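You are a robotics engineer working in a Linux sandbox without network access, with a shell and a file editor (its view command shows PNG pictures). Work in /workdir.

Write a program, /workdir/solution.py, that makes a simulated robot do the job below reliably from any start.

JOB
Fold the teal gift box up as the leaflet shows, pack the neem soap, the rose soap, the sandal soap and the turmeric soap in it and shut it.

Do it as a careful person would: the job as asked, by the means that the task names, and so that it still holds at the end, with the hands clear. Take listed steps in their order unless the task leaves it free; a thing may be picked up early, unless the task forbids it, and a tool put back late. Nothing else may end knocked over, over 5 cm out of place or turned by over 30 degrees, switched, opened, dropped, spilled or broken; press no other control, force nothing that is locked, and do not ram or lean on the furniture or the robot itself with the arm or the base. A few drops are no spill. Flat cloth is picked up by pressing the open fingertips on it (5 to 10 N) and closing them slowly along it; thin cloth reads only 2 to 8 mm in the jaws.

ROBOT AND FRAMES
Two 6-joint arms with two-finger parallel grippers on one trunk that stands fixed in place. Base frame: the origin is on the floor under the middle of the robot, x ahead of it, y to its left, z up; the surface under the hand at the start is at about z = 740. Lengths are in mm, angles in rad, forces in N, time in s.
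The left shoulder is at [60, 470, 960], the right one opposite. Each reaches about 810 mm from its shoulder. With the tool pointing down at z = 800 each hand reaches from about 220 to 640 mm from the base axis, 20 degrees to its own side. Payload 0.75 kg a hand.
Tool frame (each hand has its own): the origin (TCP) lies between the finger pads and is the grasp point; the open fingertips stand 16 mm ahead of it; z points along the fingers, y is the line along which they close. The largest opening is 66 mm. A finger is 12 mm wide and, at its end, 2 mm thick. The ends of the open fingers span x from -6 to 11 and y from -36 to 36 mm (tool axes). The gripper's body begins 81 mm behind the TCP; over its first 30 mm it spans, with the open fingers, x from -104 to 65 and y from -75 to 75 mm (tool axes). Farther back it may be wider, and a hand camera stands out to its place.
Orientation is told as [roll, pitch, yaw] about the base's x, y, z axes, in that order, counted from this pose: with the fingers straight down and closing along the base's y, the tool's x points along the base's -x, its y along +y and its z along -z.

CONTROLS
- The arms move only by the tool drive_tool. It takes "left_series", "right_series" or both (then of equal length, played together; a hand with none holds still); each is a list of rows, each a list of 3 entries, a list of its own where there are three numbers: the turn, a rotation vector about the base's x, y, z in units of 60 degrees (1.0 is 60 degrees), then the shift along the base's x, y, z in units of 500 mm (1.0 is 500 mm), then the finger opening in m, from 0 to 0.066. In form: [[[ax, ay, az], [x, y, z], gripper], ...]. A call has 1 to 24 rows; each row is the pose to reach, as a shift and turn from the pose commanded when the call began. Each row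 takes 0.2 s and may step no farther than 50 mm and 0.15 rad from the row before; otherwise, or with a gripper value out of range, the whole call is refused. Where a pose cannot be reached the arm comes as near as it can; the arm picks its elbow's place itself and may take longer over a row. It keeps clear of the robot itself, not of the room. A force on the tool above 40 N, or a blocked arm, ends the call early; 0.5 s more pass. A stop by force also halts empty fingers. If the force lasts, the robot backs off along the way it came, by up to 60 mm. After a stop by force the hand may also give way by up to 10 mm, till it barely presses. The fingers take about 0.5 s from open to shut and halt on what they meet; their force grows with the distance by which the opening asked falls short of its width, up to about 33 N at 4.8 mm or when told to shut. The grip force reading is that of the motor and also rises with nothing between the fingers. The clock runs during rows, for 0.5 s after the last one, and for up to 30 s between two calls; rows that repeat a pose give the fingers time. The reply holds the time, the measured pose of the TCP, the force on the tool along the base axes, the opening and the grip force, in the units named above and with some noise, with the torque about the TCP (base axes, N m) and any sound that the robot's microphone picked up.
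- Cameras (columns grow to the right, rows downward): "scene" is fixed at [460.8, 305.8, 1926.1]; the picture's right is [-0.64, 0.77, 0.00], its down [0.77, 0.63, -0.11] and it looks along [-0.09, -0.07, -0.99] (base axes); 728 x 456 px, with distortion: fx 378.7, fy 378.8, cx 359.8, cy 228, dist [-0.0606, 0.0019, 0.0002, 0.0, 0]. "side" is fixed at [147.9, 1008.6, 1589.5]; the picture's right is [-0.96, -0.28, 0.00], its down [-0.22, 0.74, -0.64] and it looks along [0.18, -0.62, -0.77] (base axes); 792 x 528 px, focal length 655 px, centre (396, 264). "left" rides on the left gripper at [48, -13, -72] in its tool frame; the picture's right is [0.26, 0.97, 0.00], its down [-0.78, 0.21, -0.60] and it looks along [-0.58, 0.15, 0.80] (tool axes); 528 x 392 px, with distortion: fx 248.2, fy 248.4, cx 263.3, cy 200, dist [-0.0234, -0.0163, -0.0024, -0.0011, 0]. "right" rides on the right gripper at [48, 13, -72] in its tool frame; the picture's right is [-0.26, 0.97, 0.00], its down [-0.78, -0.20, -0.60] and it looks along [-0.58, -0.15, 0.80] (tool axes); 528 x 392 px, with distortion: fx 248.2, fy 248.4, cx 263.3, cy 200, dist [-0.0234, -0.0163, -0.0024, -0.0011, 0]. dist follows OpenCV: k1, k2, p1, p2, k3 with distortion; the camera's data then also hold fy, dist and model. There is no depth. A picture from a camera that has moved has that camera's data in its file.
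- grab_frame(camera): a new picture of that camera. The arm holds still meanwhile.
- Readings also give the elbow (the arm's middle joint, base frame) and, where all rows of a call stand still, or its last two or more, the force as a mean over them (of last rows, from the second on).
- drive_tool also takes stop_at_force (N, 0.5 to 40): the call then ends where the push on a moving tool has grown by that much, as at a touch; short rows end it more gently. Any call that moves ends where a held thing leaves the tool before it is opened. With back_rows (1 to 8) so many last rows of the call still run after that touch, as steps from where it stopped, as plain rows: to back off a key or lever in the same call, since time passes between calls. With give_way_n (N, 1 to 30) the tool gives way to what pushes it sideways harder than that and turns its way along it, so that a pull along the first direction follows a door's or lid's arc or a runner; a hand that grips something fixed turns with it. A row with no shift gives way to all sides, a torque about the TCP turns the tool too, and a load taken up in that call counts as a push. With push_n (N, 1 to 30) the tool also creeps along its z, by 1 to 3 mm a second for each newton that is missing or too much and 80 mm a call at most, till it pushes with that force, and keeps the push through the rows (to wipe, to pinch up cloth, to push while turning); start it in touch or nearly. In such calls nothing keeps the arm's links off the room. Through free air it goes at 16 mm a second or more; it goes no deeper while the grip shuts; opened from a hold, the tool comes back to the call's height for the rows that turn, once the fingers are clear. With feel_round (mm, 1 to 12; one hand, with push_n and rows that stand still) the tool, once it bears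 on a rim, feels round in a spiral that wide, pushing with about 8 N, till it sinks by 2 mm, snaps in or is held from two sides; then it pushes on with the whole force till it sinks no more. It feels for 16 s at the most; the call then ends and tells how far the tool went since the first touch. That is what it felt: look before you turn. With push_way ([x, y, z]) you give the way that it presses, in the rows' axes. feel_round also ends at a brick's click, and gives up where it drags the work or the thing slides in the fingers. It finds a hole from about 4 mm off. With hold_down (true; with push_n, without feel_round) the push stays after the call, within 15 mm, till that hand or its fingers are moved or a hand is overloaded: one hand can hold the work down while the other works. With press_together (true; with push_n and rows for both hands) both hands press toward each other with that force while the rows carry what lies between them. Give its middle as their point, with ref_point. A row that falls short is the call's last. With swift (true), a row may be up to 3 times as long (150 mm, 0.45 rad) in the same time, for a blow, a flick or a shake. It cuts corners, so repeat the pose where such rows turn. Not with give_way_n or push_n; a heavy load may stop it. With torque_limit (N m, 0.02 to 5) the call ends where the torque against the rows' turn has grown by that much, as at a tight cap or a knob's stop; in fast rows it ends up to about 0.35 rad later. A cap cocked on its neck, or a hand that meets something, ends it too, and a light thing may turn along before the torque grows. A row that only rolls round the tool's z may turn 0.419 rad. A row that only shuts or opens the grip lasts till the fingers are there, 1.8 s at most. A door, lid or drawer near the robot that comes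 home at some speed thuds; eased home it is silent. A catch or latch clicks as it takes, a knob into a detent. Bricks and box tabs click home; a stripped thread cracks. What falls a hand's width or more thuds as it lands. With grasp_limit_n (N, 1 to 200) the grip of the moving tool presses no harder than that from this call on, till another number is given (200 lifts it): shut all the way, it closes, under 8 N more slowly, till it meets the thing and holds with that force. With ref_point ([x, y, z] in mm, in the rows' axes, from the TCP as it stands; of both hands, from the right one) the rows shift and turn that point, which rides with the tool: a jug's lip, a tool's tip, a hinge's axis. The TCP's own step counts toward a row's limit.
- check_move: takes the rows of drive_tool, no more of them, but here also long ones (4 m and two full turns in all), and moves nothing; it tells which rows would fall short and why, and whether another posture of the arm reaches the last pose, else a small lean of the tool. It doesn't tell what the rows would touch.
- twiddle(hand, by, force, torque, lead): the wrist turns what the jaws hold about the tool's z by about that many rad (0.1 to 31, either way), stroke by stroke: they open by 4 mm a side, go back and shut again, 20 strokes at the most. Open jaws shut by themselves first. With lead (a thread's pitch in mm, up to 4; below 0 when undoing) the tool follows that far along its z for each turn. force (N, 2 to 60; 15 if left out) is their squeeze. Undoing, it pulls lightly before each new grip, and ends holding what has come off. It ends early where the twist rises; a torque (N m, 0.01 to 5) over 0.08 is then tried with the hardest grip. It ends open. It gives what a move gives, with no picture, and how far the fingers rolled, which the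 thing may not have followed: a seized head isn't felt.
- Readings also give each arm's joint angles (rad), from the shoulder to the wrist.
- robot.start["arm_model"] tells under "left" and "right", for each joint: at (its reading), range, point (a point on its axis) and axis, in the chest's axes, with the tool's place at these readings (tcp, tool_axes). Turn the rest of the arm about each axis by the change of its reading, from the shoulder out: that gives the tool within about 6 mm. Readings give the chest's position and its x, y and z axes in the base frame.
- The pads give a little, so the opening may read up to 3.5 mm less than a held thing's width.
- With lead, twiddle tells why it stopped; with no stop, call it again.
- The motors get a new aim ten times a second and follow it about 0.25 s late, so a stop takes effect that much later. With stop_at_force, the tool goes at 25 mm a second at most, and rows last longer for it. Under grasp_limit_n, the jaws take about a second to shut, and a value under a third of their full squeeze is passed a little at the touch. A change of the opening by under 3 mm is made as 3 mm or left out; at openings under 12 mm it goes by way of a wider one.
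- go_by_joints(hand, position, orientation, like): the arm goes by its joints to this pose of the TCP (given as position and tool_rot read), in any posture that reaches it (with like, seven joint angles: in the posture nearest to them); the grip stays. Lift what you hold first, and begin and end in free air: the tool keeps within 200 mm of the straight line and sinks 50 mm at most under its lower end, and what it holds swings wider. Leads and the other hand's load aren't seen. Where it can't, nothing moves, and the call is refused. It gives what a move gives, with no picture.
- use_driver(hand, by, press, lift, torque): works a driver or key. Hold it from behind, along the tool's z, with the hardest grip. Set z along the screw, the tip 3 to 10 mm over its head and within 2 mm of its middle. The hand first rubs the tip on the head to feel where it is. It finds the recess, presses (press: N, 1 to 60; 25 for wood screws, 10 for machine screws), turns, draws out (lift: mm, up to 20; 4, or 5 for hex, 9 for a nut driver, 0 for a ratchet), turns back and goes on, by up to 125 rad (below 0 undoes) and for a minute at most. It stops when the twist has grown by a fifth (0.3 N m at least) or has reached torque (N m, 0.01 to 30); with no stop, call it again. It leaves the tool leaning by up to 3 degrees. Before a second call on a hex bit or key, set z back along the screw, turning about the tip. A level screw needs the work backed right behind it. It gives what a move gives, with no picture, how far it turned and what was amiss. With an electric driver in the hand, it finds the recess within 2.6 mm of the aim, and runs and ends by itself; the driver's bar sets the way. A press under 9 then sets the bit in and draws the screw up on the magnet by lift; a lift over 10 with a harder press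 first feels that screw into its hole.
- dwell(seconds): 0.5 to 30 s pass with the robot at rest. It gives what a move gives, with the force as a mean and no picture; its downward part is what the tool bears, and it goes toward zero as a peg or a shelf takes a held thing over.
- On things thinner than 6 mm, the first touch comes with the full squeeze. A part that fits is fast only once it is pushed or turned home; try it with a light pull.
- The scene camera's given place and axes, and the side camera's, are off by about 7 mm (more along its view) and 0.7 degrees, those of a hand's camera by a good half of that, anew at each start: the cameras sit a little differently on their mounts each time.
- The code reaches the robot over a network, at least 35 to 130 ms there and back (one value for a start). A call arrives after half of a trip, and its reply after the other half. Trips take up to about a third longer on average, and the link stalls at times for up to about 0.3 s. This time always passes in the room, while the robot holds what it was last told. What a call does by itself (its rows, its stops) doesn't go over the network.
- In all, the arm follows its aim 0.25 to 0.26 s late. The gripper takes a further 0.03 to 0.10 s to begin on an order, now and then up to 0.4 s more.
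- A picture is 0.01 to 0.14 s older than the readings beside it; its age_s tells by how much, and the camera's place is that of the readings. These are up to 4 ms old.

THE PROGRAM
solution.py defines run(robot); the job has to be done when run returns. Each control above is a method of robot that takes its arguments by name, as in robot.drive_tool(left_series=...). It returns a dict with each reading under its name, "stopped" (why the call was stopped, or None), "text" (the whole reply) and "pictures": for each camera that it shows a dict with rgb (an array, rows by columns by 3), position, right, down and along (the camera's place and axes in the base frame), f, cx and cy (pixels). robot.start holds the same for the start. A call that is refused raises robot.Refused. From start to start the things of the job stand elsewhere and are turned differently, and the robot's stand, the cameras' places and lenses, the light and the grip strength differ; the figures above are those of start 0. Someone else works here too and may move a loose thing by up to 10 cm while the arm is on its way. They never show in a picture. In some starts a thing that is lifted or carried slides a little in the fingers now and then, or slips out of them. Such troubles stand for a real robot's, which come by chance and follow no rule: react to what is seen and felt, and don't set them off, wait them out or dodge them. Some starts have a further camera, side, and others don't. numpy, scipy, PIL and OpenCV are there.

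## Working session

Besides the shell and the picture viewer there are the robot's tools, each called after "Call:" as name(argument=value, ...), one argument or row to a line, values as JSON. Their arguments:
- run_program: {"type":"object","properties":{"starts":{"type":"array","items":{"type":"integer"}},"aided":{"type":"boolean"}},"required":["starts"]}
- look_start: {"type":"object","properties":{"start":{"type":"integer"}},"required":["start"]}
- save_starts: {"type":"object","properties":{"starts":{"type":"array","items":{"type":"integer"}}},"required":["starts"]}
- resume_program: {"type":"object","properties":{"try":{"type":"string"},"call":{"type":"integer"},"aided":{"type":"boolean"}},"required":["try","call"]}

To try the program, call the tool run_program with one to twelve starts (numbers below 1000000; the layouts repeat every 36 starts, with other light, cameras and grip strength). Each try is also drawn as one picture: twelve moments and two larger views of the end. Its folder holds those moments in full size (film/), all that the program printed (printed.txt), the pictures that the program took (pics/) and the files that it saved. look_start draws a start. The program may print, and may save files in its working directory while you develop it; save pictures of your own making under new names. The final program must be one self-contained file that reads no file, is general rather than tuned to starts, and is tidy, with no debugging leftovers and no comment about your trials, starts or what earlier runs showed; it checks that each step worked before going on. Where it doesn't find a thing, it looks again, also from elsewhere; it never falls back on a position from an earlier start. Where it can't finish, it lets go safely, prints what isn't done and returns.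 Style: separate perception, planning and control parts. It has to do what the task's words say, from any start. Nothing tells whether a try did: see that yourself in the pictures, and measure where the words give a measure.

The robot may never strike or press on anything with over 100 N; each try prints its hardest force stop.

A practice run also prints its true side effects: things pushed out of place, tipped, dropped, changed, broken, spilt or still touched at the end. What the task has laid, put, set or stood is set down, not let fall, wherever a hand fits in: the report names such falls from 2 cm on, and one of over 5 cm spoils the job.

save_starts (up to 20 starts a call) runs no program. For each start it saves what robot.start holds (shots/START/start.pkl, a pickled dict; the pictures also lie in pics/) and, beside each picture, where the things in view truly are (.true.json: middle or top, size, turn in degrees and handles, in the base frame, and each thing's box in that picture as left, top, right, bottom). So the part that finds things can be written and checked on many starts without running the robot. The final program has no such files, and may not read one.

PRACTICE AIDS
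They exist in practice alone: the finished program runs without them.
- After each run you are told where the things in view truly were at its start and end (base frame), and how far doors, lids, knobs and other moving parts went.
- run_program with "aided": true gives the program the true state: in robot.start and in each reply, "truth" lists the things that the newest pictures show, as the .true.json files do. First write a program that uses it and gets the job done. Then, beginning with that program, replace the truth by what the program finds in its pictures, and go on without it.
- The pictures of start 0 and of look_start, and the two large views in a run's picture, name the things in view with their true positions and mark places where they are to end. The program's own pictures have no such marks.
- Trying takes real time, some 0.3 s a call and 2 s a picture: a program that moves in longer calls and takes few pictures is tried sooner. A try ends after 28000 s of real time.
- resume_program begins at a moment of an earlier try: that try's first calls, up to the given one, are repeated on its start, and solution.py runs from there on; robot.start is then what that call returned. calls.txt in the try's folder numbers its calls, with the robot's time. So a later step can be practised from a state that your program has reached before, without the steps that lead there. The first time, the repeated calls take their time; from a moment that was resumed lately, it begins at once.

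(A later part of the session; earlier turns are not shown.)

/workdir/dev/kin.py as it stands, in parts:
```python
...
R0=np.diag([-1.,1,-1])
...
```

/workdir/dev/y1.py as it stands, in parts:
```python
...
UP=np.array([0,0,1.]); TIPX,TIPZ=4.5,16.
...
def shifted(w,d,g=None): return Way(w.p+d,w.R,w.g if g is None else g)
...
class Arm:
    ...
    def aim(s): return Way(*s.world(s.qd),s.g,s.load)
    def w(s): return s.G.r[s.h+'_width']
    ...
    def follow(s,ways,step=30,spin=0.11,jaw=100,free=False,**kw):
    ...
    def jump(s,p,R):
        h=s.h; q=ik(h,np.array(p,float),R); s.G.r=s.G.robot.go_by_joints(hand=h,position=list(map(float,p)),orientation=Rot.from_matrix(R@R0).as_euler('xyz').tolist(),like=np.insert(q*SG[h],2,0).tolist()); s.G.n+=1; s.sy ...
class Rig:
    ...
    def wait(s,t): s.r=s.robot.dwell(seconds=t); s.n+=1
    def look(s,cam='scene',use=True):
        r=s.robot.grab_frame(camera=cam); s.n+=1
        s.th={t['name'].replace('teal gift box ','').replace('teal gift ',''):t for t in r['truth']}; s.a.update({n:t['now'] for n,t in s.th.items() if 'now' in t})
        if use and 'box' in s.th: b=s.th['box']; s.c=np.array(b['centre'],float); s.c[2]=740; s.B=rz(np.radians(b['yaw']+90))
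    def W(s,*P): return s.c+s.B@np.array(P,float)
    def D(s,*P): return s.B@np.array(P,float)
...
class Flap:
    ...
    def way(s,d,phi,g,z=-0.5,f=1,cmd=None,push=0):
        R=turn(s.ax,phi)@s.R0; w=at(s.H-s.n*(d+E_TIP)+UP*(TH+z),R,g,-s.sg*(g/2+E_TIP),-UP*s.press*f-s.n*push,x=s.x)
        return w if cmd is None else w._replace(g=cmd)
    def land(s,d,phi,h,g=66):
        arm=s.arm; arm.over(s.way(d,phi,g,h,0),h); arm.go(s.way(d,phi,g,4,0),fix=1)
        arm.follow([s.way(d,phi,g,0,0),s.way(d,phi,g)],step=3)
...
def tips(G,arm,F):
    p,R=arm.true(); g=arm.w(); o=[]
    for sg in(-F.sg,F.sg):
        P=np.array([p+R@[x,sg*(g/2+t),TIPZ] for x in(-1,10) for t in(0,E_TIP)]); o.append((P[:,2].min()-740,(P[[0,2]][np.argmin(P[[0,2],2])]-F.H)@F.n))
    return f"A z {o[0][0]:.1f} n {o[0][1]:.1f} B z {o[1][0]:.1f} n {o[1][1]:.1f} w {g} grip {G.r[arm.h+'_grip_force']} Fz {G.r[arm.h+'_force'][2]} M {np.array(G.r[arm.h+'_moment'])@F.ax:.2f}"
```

Call:
resume_program(
  try="020_start9",
  call=45,
  aided=true,
)

```text
start 9: the program ran to its end; ended at 149 s after 55 calls; force stops 1, the hardest at 40 N; side effects: none; picture: runs/026_start9/film.png
truly, at the start (base frame, mm): teal gift box middle [342.0, 49.0, 741.0], turned -95.0 degrees; neem soap middle [480.0, -239.0, 754.0], turned -100.0 degrees; teal gift box inside top [344.0, 49.0, 743.0], turned -95.0 degrees; rose soap middle [399.0, -220.0, 754.0], turned -105.0 degrees; sandal soap middle [457.0, -340.0, 754.0], turned -107.0 degrees; turmeric soap middle [375.0, -321.0, 754.0], turned -101.0 degrees; teal gift box back wall middle [433.0, 41.0, 741.0], turned to 0.0 degrees (shut 90.0, open 0.0); guest soap tray middle [428.0, -280.0, 747.0], turned 167.0 degrees; teal gift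 box right side middle [331.0, -76.0, 741.0], turned to 0.0 degrees (shut 90.0, open 0.0); teal gift box front wall middle [252.0, 56.0, 741.0], turned to -0.0 degrees (shut 90.0, open 0.0); teal gift box right back ear middle [421.0, -84.0, 741.0], turned to 0.0 degrees (shut 90.0, open 0.0); teal gift box wall top middle [224.0, 59.0, 741.0], turned to -0.0 degrees (shut 90.0, open 0.0); teal gift box right front ear middle [239.0, -68.0, 741.0], turned to -0.0 degrees (shut 90.0, open 0.0); teal gift box left side middle [353.0, 174.0, 741.0], turned to -0.0 degrees (shut 90.0, open 0.0); teal gift box inner wall middle [198.0, 61.0, 741.0], turned to 0.0 degrees (shut 90.0, open 0.0); teal gift box lid middle [518.0, 34.0, 741.0], turned to 0.0 degrees (shut 90.0, open 0.0)
truly, at the end (base frame, mm): teal gift box middle [409.0, 180.0, 742.0], turned -94.0 degrees; neem soap middle [480.0, -239.0, 754.0], turned -100.0 degrees; teal gift box inside top [410.0, 180.0, 743.0], turned -94.0 degrees; rose soap middle [399.0, -220.0, 754.0], turned -105.0 degrees; sandal soap middle [457.0, -340.0, 754.0], turned -107.0 degrees; turmeric soap middle [375.0, -321.0, 754.0], turned -101.0 degrees; teal gift box left front ear middle [325.0, 298.0, 763.0], turned to -1.2 degrees (shut 90.0, open 0.0); teal gift box left side middle [417.0, 290.0, 764.0], turned to 67.3 degrees (shut 90.0, open 0.0); teal gift box front wall middle [318.0, 187.0, 742.0], turned to 0.3 degrees (shut 90.0, open 0.0); teal gift box wall top middle [291.0, 189.0, 742.0], turned to -0.0 degrees (shut 90.0, open 0.0); teal gift box inner wall middle [264.0, 191.0, 742.0], turned to -0.0 degrees (shut 90.0, open 0.0); teal gift box left back ear middle [507.0, 284.0, 763.0], turned to -1.3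 degrees (shut 90.0, open 0.0); guest soap tray middle [428.0, -280.0, 747.0], turned 167.0 degrees; teal gift box back wall middle [499.0, 173.0, 742.0], turned to 0.0 degrees (shut 90.0, open 0.0); teal gift box right front ear middle [307.0, 64.0, 752.0], turned to 0.9 degrees (shut 90.0, open 0.0); teal gift box left lid wing middle [596.0, 281.0, 742.0], turned to 1.2 degrees (shut 90.0, open 0.0)
truly, parts that move: teal gift box back wall turns from 90 (shut) to 0 (open) degrees: 0 at the start, -0.9 to 0.1 on the way, 0 at the end; teal gift box right side turns from 90 (shut) to 0 (open) degrees: 0 at the start, 0 to 52.2 on the way, 24.7 at the end; teal gift box front wall turns from 90 (shut) to 0 (open) degrees: -0 at the start, -0.1 to 0.6 on the way, 0.3 at the end; teal gift box right back ear turns from 90 (shut) to 0 (open) degrees: 0 at the start, 0 to 0.5 on the way, 0.4 at the end; teal gift box wall top turns from 90 (shut) to 0 (open) degrees: -0 at the start, -0.1 to 0.1 on the way, -0 at the end; teal gift box right front ear turns from 90 (shut) to 0 (open) degrees: -0 at the start, -0 to 1.2 on the way, 0.9 at the end; teal gift box left side turns from 90 (shut) to 0 (open) degrees: -0 at the start, -0 to 68.5 on the way, 67.3 at the end; teal gift box inner wall turns from 90 (shut) to 0 (open) degrees: 0 at the start, -0.1 to 0 on the way, -0 at the end
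   right side 0 [400. 122.]
    closed A z 1.8 n -14.4 B z -1.6 n 49.0 w 63.5 grip 9.2 Fz 10.7 M -0.38
10 tilted A z 1.8 n -15.1 B z 16.7 n -2.4 w 18.2 grip 0.1 Fz 14.8 M 0.05  | 403 125 741 -89.0 rs=0
  !! 12 stopped in row 3 (left hand): the force on the tool passed its limit at 40 N (the readings are from after the stop); the commanded pose is now the measured one []
   right side 0 [403. 126.]
  !! 15 None ['heard: thud']
    closed A z 1.7 n -13.3 B z -1.0 n 39.8 w 53.2 grip 9.8 Fz 12.7 M -0.59
   right side 1 [400. 137.]
    closed A z 1.7 n -13.2 B z -1.6 n 46.7 w 60.0 grip 9.7 Fz 9.3 M -0.02
29 tilted A z 1.2 n -18.6 B z 18.2 n -3.7 w 21.3 grip 0.0 Fz 18.3 M -0.04  | 404 149 742 -91.0 rs=6
   right side 6 [402. 150.]
    closed A z 2.0 n -13.3 B z -0.5 n 47.5 w 60.8 grip 10.1 Fz 8.6 M -0.04
40 tilted A z 1.8 n -16.9 B z 19.2 n -1.8 w 21.7 grip 0.1 Fz 14.2 M -0.18  | 406 163 742 -91.0 rs=7
   right side 7 [404. 163.]
    closed A z 2.2 n -11.3 B z -0.7 n 47.9 w 59.3 grip 9.5 Fz 10.9 M -0.27
51 tilted A z 1.9 n -20.0 B z 36.1 n 11.0 w 44.8 grip 8.4 Fz 23.1 M -0.38  | 411 181 742 -94.0 rs=52
55 end  | 409 180 742 -94.0 ls=67 rs=52
KEPT sides 55
```

```bash
cd /workdir/dev; cat > e16.py <<'E'
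def test(G,L,tag,d,S,over=None,press=20,u=-45,pause=0):
    name='right side'; G.look(); Lp=48.2; F=Flap(G,L,G.W(u,-101.5,0),G.D(0,-1,0),Lp,-1,0,press=press,names=[name]); g0=min(66,Lp+d+3); a0=G.a[name]
    F.land(d,-3,30,g0); cmd=20 if over is None else g0-3-over
    L.follow([F.way(d,-3,g0-4,cmd=cmd)],grasp_limit_n=S); G.wait(0.5); print(tag,a0,tips(G,L,F)); log=[]
    for phi in(0,4,8,10,12,14,16,18,20):
        L.follow([F.way(d,phi,L.w(),cmd=cmd)],spin=0.03); G.look(use=False)
        log.append(f"{phi}:{G.a[name]:.0f}/{L.w()}/{G.r['left_grip_force']:.0f}")
        if phi==8 and pause: G.wait(pause); log.append(f'p{L.w()}')
        if G.a[name]<phi: break
    print('   ',*log)
    L.g=L.w(); L.follow([shifted(L.aim(),UP*4),shifted(L.aim(),UP*20,66)])
def run(robot):
    G=Rig(robot); L=G.L; L.jump([360,100,900],R0)
    test(G,L,'pause',14.8,13,pause=8); test(G,L,'position',7,200,over=3); test(G,L,'small e',7,13); test(G,L,'S7',7,7); test(G,L,'S20',14.8,20)
E
cat kin.py y1.py e16.py > ../solution.py; python3 mock.py 9 0 400 122 2>&1 | tail -1
```

```text
mock ok 40 calls 42 s
```

Call:
resume_program(
  try="020_start9",
  call=45,
  aided=true,
)

```text
start 9: the program ran to its end; ended at 172 s after 123 calls; force stops 0; side effects: none; picture: runs/027_start9/film.png
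truly, at the start (base frame, mm): teal gift box middle [342.0, 49.0, 741.0], turned -95.0 degrees; neem soap middle [480.0, -239.0, 754.0], turned -100.0 degrees; teal gift box inside top [344.0, 49.0, 743.0], turned -95.0 degrees; rose soap middle [399.0, -220.0, 754.0], turned -105.0 degrees; sandal soap middle [457.0, -340.0, 754.0], turned -107.0 degrees; turmeric soap middle [375.0, -321.0, 754.0], turned -101.0 degrees; teal gift box back wall middle [433.0, 41.0, 741.0], turned to 0.0 degrees (shut 90.0, open 0.0); guest soap tray middle [428.0, -280.0, 747.0], turned 167.0 degrees; teal gift box right side middle [331.0, -76.0, 741.0], turned to 0.0 degrees (shut 90.0, open 0.0); teal gift box front wall middle [252.0, 56.0, 741.0], turned to -0.0 degrees (shut 90.0, open 0.0); teal gift box right back ear middle [421.0, -84.0, 741.0], turned to 0.0 degrees (shut 90.0, open 0.0); teal gift box wall top middle [224.0, 59.0, 741.0], turned to -0.0 degrees (shut 90.0, open 0.0); teal gift box right front ear middle [239.0, -68.0, 741.0], turned to -0.0 degrees (shut 90.0, open 0.0); teal gift box left side middle [353.0, 174.0, 741.0], turned to -0.0 degrees (shut 90.0, open 0.0); teal gift box inner wall middle [198.0, 61.0, 741.0], turned to 0.0 degrees (shut 90.0, open 0.0); teal gift box lid middle [518.0, 34.0, 741.0], turned to 0.0 degrees (shut 90.0, open 0.0)
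truly, at the end (base frame, mm): teal gift box middle [405.0, 179.0, 742.0], turned -95.0 degrees; neem soap middle [480.0, -239.0, 754.0], turned -100.0 degrees; teal gift box inside top [407.0, 179.0, 743.0], turned -95.0 degrees; rose soap middle [399.0, -220.0, 754.0], turned -105.0 degrees; sandal soap middle [457.0, -340.0, 754.0], turned -107.0 degrees; turmeric soap middle [375.0, -321.0, 754.0], turned -101.0 degrees; teal gift box right side middle [393.0, 55.0, 750.0], turned to 21.4 degrees (shut 90.0, open 0.0); teal gift box right front ear middle [301.0, 64.0, 750.0], turned to 0.1 degrees (shut 90.0, open 0.0); teal gift box front wall middle [315.0, 187.0, 742.0], turned to 0.5 degrees (shut 90.0, open 0.0); teal gift box right back ear middle [483.0, 47.0, 750.0], turned to 0.1 degrees (shut 90.0, open 0.0); teal gift box wall top middle [287.0, 190.0, 742.0], turned to -0.0 degrees (shut 90.0, open 0.0); teal gift box inner wall middle [261.0, 193.0, 742.0], turned to -0.0 degrees (shut 90.0, open 0.0); teal gift box back wall middle [495.0, 170.0, 742.0], turned to -0.0 degrees (shut 90.0, open 0.0); teal gift box right lid wing middle [573.0, 47.0, 742.0], turned to 0.1 degrees (shut 90.0, open 0.0); teal gift box left side middle [416.0, 289.0, 764.0], turned to 68.1 degrees (shut 90.0, open 0.0); teal gift box left front ear middle [324.0, 298.0, 764.0], turned to -1.1 degrees (shut 90.0, open 0.0)
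truly, parts that move: teal gift box back wall turns from 90 (shut) to 0 (open) degrees: 0 at the start, 0 to 0 on the way, -0 at the end; teal gift box right side turns from 90 (shut) to 0 (open) degrees: 0 at the start, 0 to 46 on the way, 21.4 at the end; teal gift box front wall turns from 90 (shut) to 0 (open) degrees: -0 at the start, -0 to 0.5 on the way, 0.5 at the end; teal gift box right back ear turns from 90 (shut) to 0 (open) degrees: 0 at the start, 0 to 0.2 on the way, 0.1 at the end; teal gift box wall top turns from 90 (shut) to 0 (open) degrees: -0 at the start, -0 to -0 on the way, -0 at the end; teal gift box right front ear turns from 90 (shut) to 0 (open) degrees: -0 at the start, -0 to 0.1 on the way, 0.1 at the end; teal gift box left side turns from 90 (shut) to 0 (open) degrees: -0 at the start, -0 to 68.5 on the way, 68.1 at the end; teal gift box inner wall turns from 90 (shut) to 0 (open) degrees: 0 at the start, 0 to 0 on the way, -0 at the end
pause 0.1 A z 1.8 n -14.6 B z -1.4 n 48.8 w 63.5 grip 12.1 Fz 14.6 M -0.83
    0:4/63.5/11 4:9/63.5/10 8:15/62.7/12 p62.7 10:18/62.3/11 12:3/33.8/1
position 3.1 A z 1.6 n -7.5 B z -1.1 n 48.3 w 55.9 grip 13.2 Fz 14.8 M -0.89
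    0:7/55.9/12 4:11/55.5/12 8:16/55.5/12 10:18/55.1/11 12:21/55.1/10 14:23/54.7/10 16:26/54.7/9 18:28/54.3/8 20:30/54.3/8
small e 9.5 A z 1.6 n -3.5 B z -1.0 n 47.3 w 50.9 grip 11.5 Fz 12.6 M -0.74
    0:13/50.5/10 4:16/45.2/12 8:21/44.8/11 10:22/44.8/12 12:24/44.8/11 14:26/44.8/11 16:28/44.8/11 18:30/44.8/11 20:32/44.8/11
S7 12.0 A z 1.7 n -6.4 B z -1.0 n 46.7 w 53.2 grip 5.9 Fz 13.9 M -0.67
    0:15/53.2/6 4:20/52.8/4 8:22/49.4/9 10:24/49.0/8 12:27/49.0/8 14:29/49.0/7 16:31/48.6/7 18:33/48.6/7 20:34/48.3/5
S20 15.2 A z 1.6 n -3.5 B z -0.2 n 39.1 w 42.6 grip 19.5 Fz 12.5 M -0.03
    0:25/38.0/20 4:29/37.6/20 8:34/36.5/19 10:36/36.5/19 12:38/35.3/19 14:40/35.3/19 16:42/35.3/19 18:44/35.3/19 20:46/35.0/18
```

```bash
cd /workdir; ls; ls dev; wc -l dev/*.py
```

```text
camlib.py
dev
mont.py
pics
runs
shots
solution.py
start0
cal.pkl
cal3.pkl
calfit.py
calfit2.py
calfit3.py
carve.py
e10.py
e11.py
e12.py
e13.py
e14.py
e15.py
e16.py
e2.py
e3.py
e4.py
e5.py
e6.py
e7.py
e8.py
e9.py
fitk.py
fitk2.py
fitk3.py
fitplay.py
flatfit.py
flex.py
hull.npy
kin.py
lay.py
meas.py
mock.py
mosaic.npy
tops.py
x0.py
x1.py
y0.py
y1.py
   35 dev/calfit.py
   31 dev/calfit2.py
   43 dev/calfit3.py
   29 dev/carve.py
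   22 dev/e10.py
   15 dev/e11.py
   13 dev/e12.py
    6 dev/e13.py
   19 dev/e14.py
    4 dev/e15.py
   14 dev/e16.py
   41 dev/e2.py
   19 dev/e3.py
   25 dev/e4.py
   12 dev/e5.py
   18 dev/e6.py
   25 dev/e7.py
   19 dev/e8.py
   24 dev/e9.py
   23 dev/fitk.py
   15 dev/fitk2.py
   10 dev/fitk3.py
   36 dev/fitplay.py
   66 dev/flatfit.py
   10 dev/flex.py
   35 dev/kin.py
   13 dev/lay.py
   22 dev/meas.py
   35 dev/mock.py
    9 dev/tops.py
   65 dev/x0.py
   41 dev/x1.py
  127 dev/y0.py
  151 dev/y1.py
 1072 total
```

```bash
cd /workdir/dev; cat kin.py; cat y1.py
```

```text
import numpy as np
from scipy.spatial.transform import Rotation as Rot
R0=np.diag([-1.,1,-1])
T0=np.array([[0,0,1.],[0,1,0],[-1,0,0]])
LU,OFF,LF,LT=305.85,0.1963,300.0,199.7
SH={'left':np.array([60,470,960.]),'right':np.array([60,-470,960.])}
SG={'left':np.array([-1,1,1,-1,1,-1.]),'right':np.ones(6)}
LO=np.array([-3.054,-1.815,0.035,-3.054,-1.8326,-3.054]); HI=np.array([3.054,1.2217,3.1067,3.054,2.199,3.054])
def rx(a): c,s=np.cos(a),np.sin(a); return np.array([[1,0,0],[0,c,-s],[0,s,c]])
def ry(a): c,s=np.cos(a),np.sin(a); return np.array([[c,0,s],[0,1,0],[-s,0,c]])
def rz(a): c,s=np.cos(a),np.sin(a); return np.array([[c,-s,0],[s,c,0],[0,0,1]])
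def joints(r,h): return np.array(r[h+'_joint angles'],float)[[0,1,3,4,5,6]]*SG[h]
def pose(r,h): return np.array(r[h+'_position'],float), Rot.from_euler('xyz',r[h+'_tool_rot']).as_matrix()@R0
def chain(h,q):
    A=rz(q[0]); el=SH[h]+A@ry(q[1]+OFF)@[0,0,LU]
    F=A@ry(q[1]+q[2]-np.pi/2); w=el+F[:,0]*LF
    G=F@rx(q[3]); R=G@ry(q[4])@rx(q[5])@T0
    pts=np.array([SH[h],SH[h],el,w,w,w]); ax=np.array([[0,0,1],A[:,1],A[:,1],F[:,0],G[:,1],R[:,2]])
    return w+R[:,2]*LT,R,pts,ax
def fk(h,q): return chain(h,q)[:2]
def jac(h,q):
    p,R,pts,ax=chain(h,q); return np.vstack([np.cross(ax,p-pts).T,ax.T])
def wrap(a): return (a+np.pi)%(2*np.pi)-np.pi
def ik(h,p,R,near=None):
    w=p-R[:,2]*LT-SH[h]; a=np.arctan2(w[1],w[0]); r=np.hypot(w[0],w[1]); d=np.hypot(r,w[2])
    if d>LU+LF-0.01: return None
    q2=np.arctan2(r,w[2])-np.arccos((LU*LU+d*d-LF*LF)/(2*LU*d))-OFF
    q3=np.pi-np.arccos((LU*LU+LF*LF-d*d)/(2*LU*LF))+OFF
    M=(rz(a)@ry(q2+q3-np.pi/2)).T@R@T0.T
    q5=np.arccos(np.clip(M[0,0],-1,1)); q4=np.arctan2(M[1,0],-M[2,0]); q6=np.arctan2(M[0,1],M[0,2])
    s=[np.array([a,q2,q3,q4,q5,q6]),np.array([a,q2,q3,wrap(q4+np.pi),-q5,wrap(q6+np.pi)])]
    if near is None: return s[0]
    return min(s,key=lambda q:np.abs(q-near).sum())
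def margin(q): return -1 if q is None else min((q-LO).min(),(HI-q).min())
def eul(*e): return Rot.from_euler('xyz',np.radians(e)).as_matrix()@R0
import pickle,os
from collections import namedtuple
np.set_printoptions(linewidth=220,suppress=True,precision=1)
DEAD=np.array([3,16,8,2,4.5,3.5])/1000; SAG=np.array([0,3.2,1.1,8,3,0])/1000; STIFF=np.array([105,245,280,30,80,12.])
CAL={'left':np.array([-0.2,4.6,-10.7,-13.8,-2.5,-27])/1000,'right':np.array([7.3,4.8,-4.3,-32.9,12.7,14])/1000}
BIAS={'left':np.array([0,0,0.5]),'right':np.array([0,0,0.3])}
UP=np.array([0,0,1.]); TIPX,TIPZ=4.5,16.
Way=namedtuple('Way','p R g load',defaults=[None,np.zeros(6)])
def grav(h,q):
    p,R,pts,ax=chain(h,q); g=np.array([0,0,-9.81])
    ms=[(0.8,(pts[1]+pts[2])/2,2),(0.75,(pts[2]+pts[3])/2,3),(1.0,pts[3]+R[:,2]*85,6)]
    return np.array([sum(ax[j]@np.cross((c-pts[j])/1000,m*g) for m,c,k in ms if j<k) for j in range(6)])
def rv(R): return Rot.from_matrix(R).as_rotvec()
def turn(axis,deg): return Rot.from_rotvec(np.asarray(axis,float)*np.radians(deg)).as_matrix()
def slerp(A,B,t): return Rot.from_rotvec(rv(B@A.T)*t).as_matrix()@A
def unit(v): v=np.asarray(v,float); return v/np.linalg.norm(v)
def sind(a): return np.sin(np.radians(a))
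def cosd(a): return np.cos(np.radians(a))
def frame(z,y):
    z=unit(z); y=np.asarray(y,float); y=unit(y-z*(y@z)); return np.array([np.cross(y,z),y,z]).T
def at(P,R,g,y=0.,force=(0,0,0),x=TIPX,z=TIPZ):
    arm=R@[x,y,z]; F=np.array(force,float); return Way(np.asarray(P,float)-arm,R,g,np.r_[F,np.cross(arm/1000,F)])
def shifted(w,d,g=None): return Way(w.p+d,w.R,w.g if g is None else g)
BODY=np.array([[x,y,z] for x in(-37,25) for y in(-75,0,75) for z in(-72,-103)]+[[62,y,z] for y in(-28,28) for z in(-73,-93)]+[[x,y,z] for x in(-114,-60) for y in(-22,22) for z in(-96,-145)]+[[x,y,-200] for x in(-35,35) for y in(-35,35)])
def clear(h,q,g):
    p,R=fk(h,q); P=p+np.r_[BODY,[[x,s*(g/2+26),-50] for x in(-27,27) for s in(1,-1)]]@R.T
    d=np.maximum(P[:,0]-183,P[:,2]-830).min(); z=P[:,2].min()-743
    if min(d,z)<3: print('CLEAR',h,p,round(d),round(z))
class Arm:
    def __init__(s,G,h): s.G,s.h=G,h; s.fr=np.zeros(6); s.g=min(66,G.r[h+'_width']); s.load=np.zeros(6); s.sync()
    def q(s):
        j=joints(s.G.r,s.h); k=ik(s.h,*pose(s.G.r,s.h),j); return j if k is None or abs(j[4])<0.3 else k
    def world(s,q): p,R=fk(s.h,q+CAL[s.h]); return p+BIAS[s.h],R
    def true(s): return s.world(s.q())
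    def aim(s): return Way(*s.world(s.qd),s.g,s.load)
    def w(s): return s.G.r[s.h+'_width']
    def command(s,q,fr,load):
        J=jac(s.h,q); J[:3]/=1000; return q-SAG*grav(s.h,q)+DEAD*fr+J.T@load/STIFF
    def sync(s): s.qd=s.q(); s.qc=s.command(s.qd,s.fr,s.load)
    def rows(s,ways,step,spin,jaw):
        a=s.aim(); out=[]; q=s.qd; fr=s.fr.copy()
        for b in ways:
            b=Way(*b); b=b._replace(g=a.g) if b.g is None else b
            n=int(max(np.linalg.norm(b.p-a.p)/step,np.linalg.norm(rv(b.R@a.R.T))/spin,abs(b.g-a.g)/jaw,np.linalg.norm((b.load-a.load)[:3])/8))+1
            for k in range(1,n+1):
                t=k/n; qn=ik(s.h,a.p+(b.p-a.p)*t-BIAS[s.h],slerp(a.R,b.R,t),q+CAL[s.h])
                assert margin(qn)>0.02,(s.h,b.p,qn)
                clear(s.h,qn,a.g+(b.g-a.g)*t)
                qn=qn-CAL[s.h]; fr=np.clip(fr+(qn-q)/0.0015,-1,1); q=qn
                out.append((q,fr.copy(),a.g+(b.g-a.g)*t,a.load+(b.load-a.load)*t))
            a=b
        return out
    def follow(s,ways,step=30,spin=0.11,jaw=100,free=False,**kw):
        if free: s.sync()
        out=[]; G=s.G; last=s.qc
        for q,fr,g,load in s.rows(ways,step,spin,jaw):
            qc=s.command(q,fr,load); (p0,A),(p1,B)=fk(s.h,last),fk(s.h,qc); n=int(max(np.linalg.norm(p1-p0)/48,np.linalg.norm(rv(B@A.T))/0.145))+1
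            out+=[(last+(qc-last)*k/n,q,fr,g,load) for k in range(1,n+1)]; last=qc
        for i in range(0,len(out),24):
            c0=fk(s.h,s.qc); ser=[]
            for qc,q,fr,g,load in out[i:i+24]:
                p,R=fk(s.h,qc)
                ser.append([(rv(R@c0[1].T)/(np.pi/3)).tolist(),((p-c0[0])/500).tolist(),float(np.clip(g,0,66))/1000])
            G.r=G.robot.drive_tool(**{s.h+'_series':ser},**kw); G.n+=1
            s.qc,s.qd,s.fr,s.g,s.load=qc,q,fr,g,load
            t=[l for l in G.r['text'].split('\n') if any(w in l.lower() for w in('click','thud','sound','crack','hear','reach','short'))]
            if t or G.r['stopped']: print('  !!',G.n,G.r['stopped'],t)
            if G.r['stopped']: s.load=np.zeros(6); s.sync(); return False
        return True
    def go(s,w,fix=2,tol=0.7,**kw):
        s.follow([w],free=True,**kw)
        for i in range(fix):
            if np.linalg.norm(s.true()[0]-w.p)<tol: break
            s.follow([w],free=True)
    def over(s,w,h=110):
        a=s.aim(); top=lambda v:Way(np.r_[v.p[:2],max(v.p[2],756+h)],v.R,v.g)
        s.follow([top(a),top(w)],free=True,step=40,spin=0.13)
    def jump(s,p,R):
        h=s.h; q=ik(h,np.array(p,float),R); s.G.r=s.G.robot.go_by_joints(hand=h,position=list(map(float,p)),orientation=Rot.from_matrix(R@R0).as_euler('xyz').tolist(),like=np.insert(q*SG[h],2,0).tolist()); s.G.n+=1; s.sync()
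class Rig:
    def __init__(s,robot,state=None):
        s.robot=robot; s.r=robot.start; s.n=0; s.L,s.R=Arm(s,'left'),Arm(s,'right'); s.a={}
        if state and os.path.exists('/workdir/runs/'+state+'.pkl') and not hasattr(robot,'put'):
            s.n,l,r=pickle.load(open('/workdir/runs/'+state+'.pkl','rb')); s.L.__dict__.update(l); s.R.__dict__.update(r)
    def keep(s,name): pickle.dump((s.n,*[{k:v for k,v in a.__dict__.items() if k!='G'} for a in(s.L,s.R)]),open(name+'.pkl','wb')); print('KEPT',name,s.n)
    def wait(s,t): s.r=s.robot.dwell(seconds=t); s.n+=1
    def look(s,cam='scene',use=True):
        r=s.robot.grab_frame(camera=cam); s.n+=1
        s.th={t['name'].replace('teal gift box ','').replace('teal gift ',''):t for t in r['truth']}; s.a.update({n:t['now'] for n,t in s.th.items() if 'now' in t})
        if use and 'box' in s.th: b=s.th['box']; s.c=np.array(b['centre'],float); s.c[2]=740; s.B=rz(np.radians(b['yaw']+90))
    def W(s,*P): return s.c+s.B@np.array(P,float)
    def D(s,*P): return s.B@np.array(P,float)
    def say(s,tag,arm=None,names=None):
        s.look(use=False); b=s.th.get('box',{})
        o='' if arm is None else f"err {s.B.T@(arm.true()[0]-arm.aim().p)} Fz {s.r[arm.h+'_force'][2]} w {arm.w()}/{arm.g:.0f} grip {s.r[arm.h+'_grip_force']}"
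        print(s.n,tag,o,'|',*[int(v) for v in b.get('centre',[])],b.get('yaw'),' '.join(''.join(w[0] for w in n.split())+f'={v:.0f}' for n,v in s.a.items() if (abs(v)>2 if names is None else n in names)))
TH=2.8; E_TIP=2.5
def low(R): return TIPX-5.5*np.clip(R[2,0]/0.05,-1,1)
class Flap:
    def __init__(s,G,arm,H,n,Lp,sg,lean=0,press=17,names=None):
        s.G,s.arm,s.H,s.n,s.Lp,s.sg,s.press,s.names=G,arm,H,n,Lp,sg,press,names; s.ax=np.cross(n,UP); s.R0=turn(n,lean)@frame(-UP,sg*n); s.x=low(s.R0)
    def way(s,d,phi,g,z=-0.5,f=1,cmd=None,push=0):
        R=turn(s.ax,phi)@s.R0; w=at(s.H-s.n*(d+E_TIP)+UP*(TH+z),R,g,-s.sg*(g/2+E_TIP),-UP*s.press*f-s.n*push,x=s.x)
        return w if cmd is None else w._replace(g=cmd)
    def land(s,d,phi,h,g=66):
        arm=s.arm; arm.over(s.way(d,phi,g,h,0),h); arm.go(s.way(d,phi,g,4,0),fix=1)
        arm.follow([s.way(d,phi,g,0,0),s.way(d,phi,g)],step=3)
    def lift(s,top=48,squeeze=11,push=7):
        G,arm=s.G,s.arm; d=min(63-s.Lp,17); g0=d+s.Lp+3; phi=-3.2; s.land(d,phi,60,g0)
        arm.follow([s.way(d,phi,g0-4,cmd=20,push=push/2)],grasp_limit_n=squeeze); G.wait(0.5); g1=arm.w(); print('    closed',tips(G,arm,s))
        if g1<g0-11: return s.off(d,phi,g1)
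        e=g1-s.Lp+1+E_TIP
        def gap(p): return e*cosd(p)+np.sqrt((s.Lp-1)**2-(e*sind(p))**2)-E_TIP
        arm.follow([s.way(d,phi+a,g1,cmd=20,push=push) for a in(0.5,1,2,3.5,5.5)]+[s.way(d,p,gap(p),cmd=20,push=push) for p in np.linspace(5,top,17)]); G.say('tilted '+tips(G,arm,s),None,s.names)
        G.wait(1.5); s.off(d,top,arm.w())
    def off(s,d,p,g):
        s.arm.g=g; s.arm.follow([s.way(d,p,max(g,min(g+12,66))),s.way(d,min(p,30),66),s.way(d,min(p,30),66,2,0),s.way(d,min(p,25),66,50,0)],step=20,jaw=14)
    def bend(s,th0,target,top=45,hold=4):
        G,arm,Lp=s.G,s.arm,s.Lp; d=min(30,61-Lp*cosd(th0)); e=d+E_TIP; s0=Lp*sind(th0)-1.4; ways=[]
        def gap(p,th):
            rel=th-p; edge=e*cosd(p)+Lp*cosd(rel)+1.4*sind(rel)-E_TIP-0.098*(Lp*sind(rel)-e*sind(p))
            return max(edge,(e*sind(th)+1.4-1.4*cosd(th))/sind(rel)-E_TIP) if rel>70 else edge
        for p in np.linspace(0,top,12):
            rel=np.degrees(np.arcsin(min((s0+e*sind(p)*0.85)/Lp,sind(75)))); th=min(p+rel,target); ways.append(s.way(d,p,gap(p,th)))
        if rel>48: ways+=[s.way(d,top,gap(top,t)) for t in np.linspace(th,target,6)[1:]]
        else: hold=1
        s.land(d,0,65)
        arm.follow(ways,jaw=3.5,grasp_limit_n=16); G.wait(hold); G.say(f'held {th:.0f} d {d:.0f}',arm,s.names)
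        s.off(d,top,arm.g)
def fold(G,name,Hb,nb,Lp,target,rest,sg,lean=0,arm=None,top=50):
    for k in range(5):
        G.look(); a=sum(G.a.get(n,0) for n in name); print('  ',name[0],round(a),G.c[:2])
        if a>rest: return
        F=Flap(G,arm or G.L,G.W(*Hb,0),G.D(*nb,0),Lp,sg,lean,names=name)
        if a<10: F.lift(top)
        else: F.bend(a,target)
def side_frame(G,s,ang,u=0):
    e2=G.D(0,s*cosd(ang),sind(ang)); return G.W(u,s*101.5,1.4),e2,G.D(0,-s*sind(ang),cosd(ang))
def carry(G,arm,s,goal,yaw,u=0):
    G.look(); H,e2,n=side_frame(G,s,G.a['left side' if s>0 else 'right side'],u); R=frame(-e2,-s*n)
    w=at(H+e2*26,R,30); arm.over(shifted(w,e2*40),60); arm.go(w,fix=1); arm.follow([w._replace(g=0)],jaw=8,grasp_limit_n=15); G.wait(0.5)
    c0=G.c; y0=np.arctan2(G.B[1,0],G.B[0,0]); c1=np.array([*goal,740.]); ws=[]
    for t in np.linspace(0,1,5)[1:]:
        T=rz((np.radians(yaw)-y0)*t); ws.append(Way(c0+(c1-c0)*t+T@(w.p-c0),T@R,0))
    arm.follow(ws,step=15,spin=0.05); arm.go(ws[-1],fix=1); G.say('carried',arm)
    arm.follow([ws[-1]._replace(g=30),shifted(ws[-1],T@e2*40,30)],jaw=10)
def tips(G,arm,F):
    p,R=arm.true(); g=arm.w(); o=[]
    for sg in(-F.sg,F.sg):
        P=np.array([p+R@[x,sg*(g/2+t),TIPZ] for x in(-1,10) for t in(0,E_TIP)]); o.append((P[:,2].min()-740,(P[[0,2]][np.argmin(P[[0,2],2])]-F.H)@F.n))
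    return f"A z {o[0][0]:.1f} n {o[0][1]:.1f} B z {o[1][0]:.1f} n {o[1][1]:.1f} w {g} grip {G.r[arm.h+'_grip_force']} Fz {G.r[arm.h+'_force'][2]} M {np.array(G.r[arm.h+'_moment'])@F.ax:.2f}"
```

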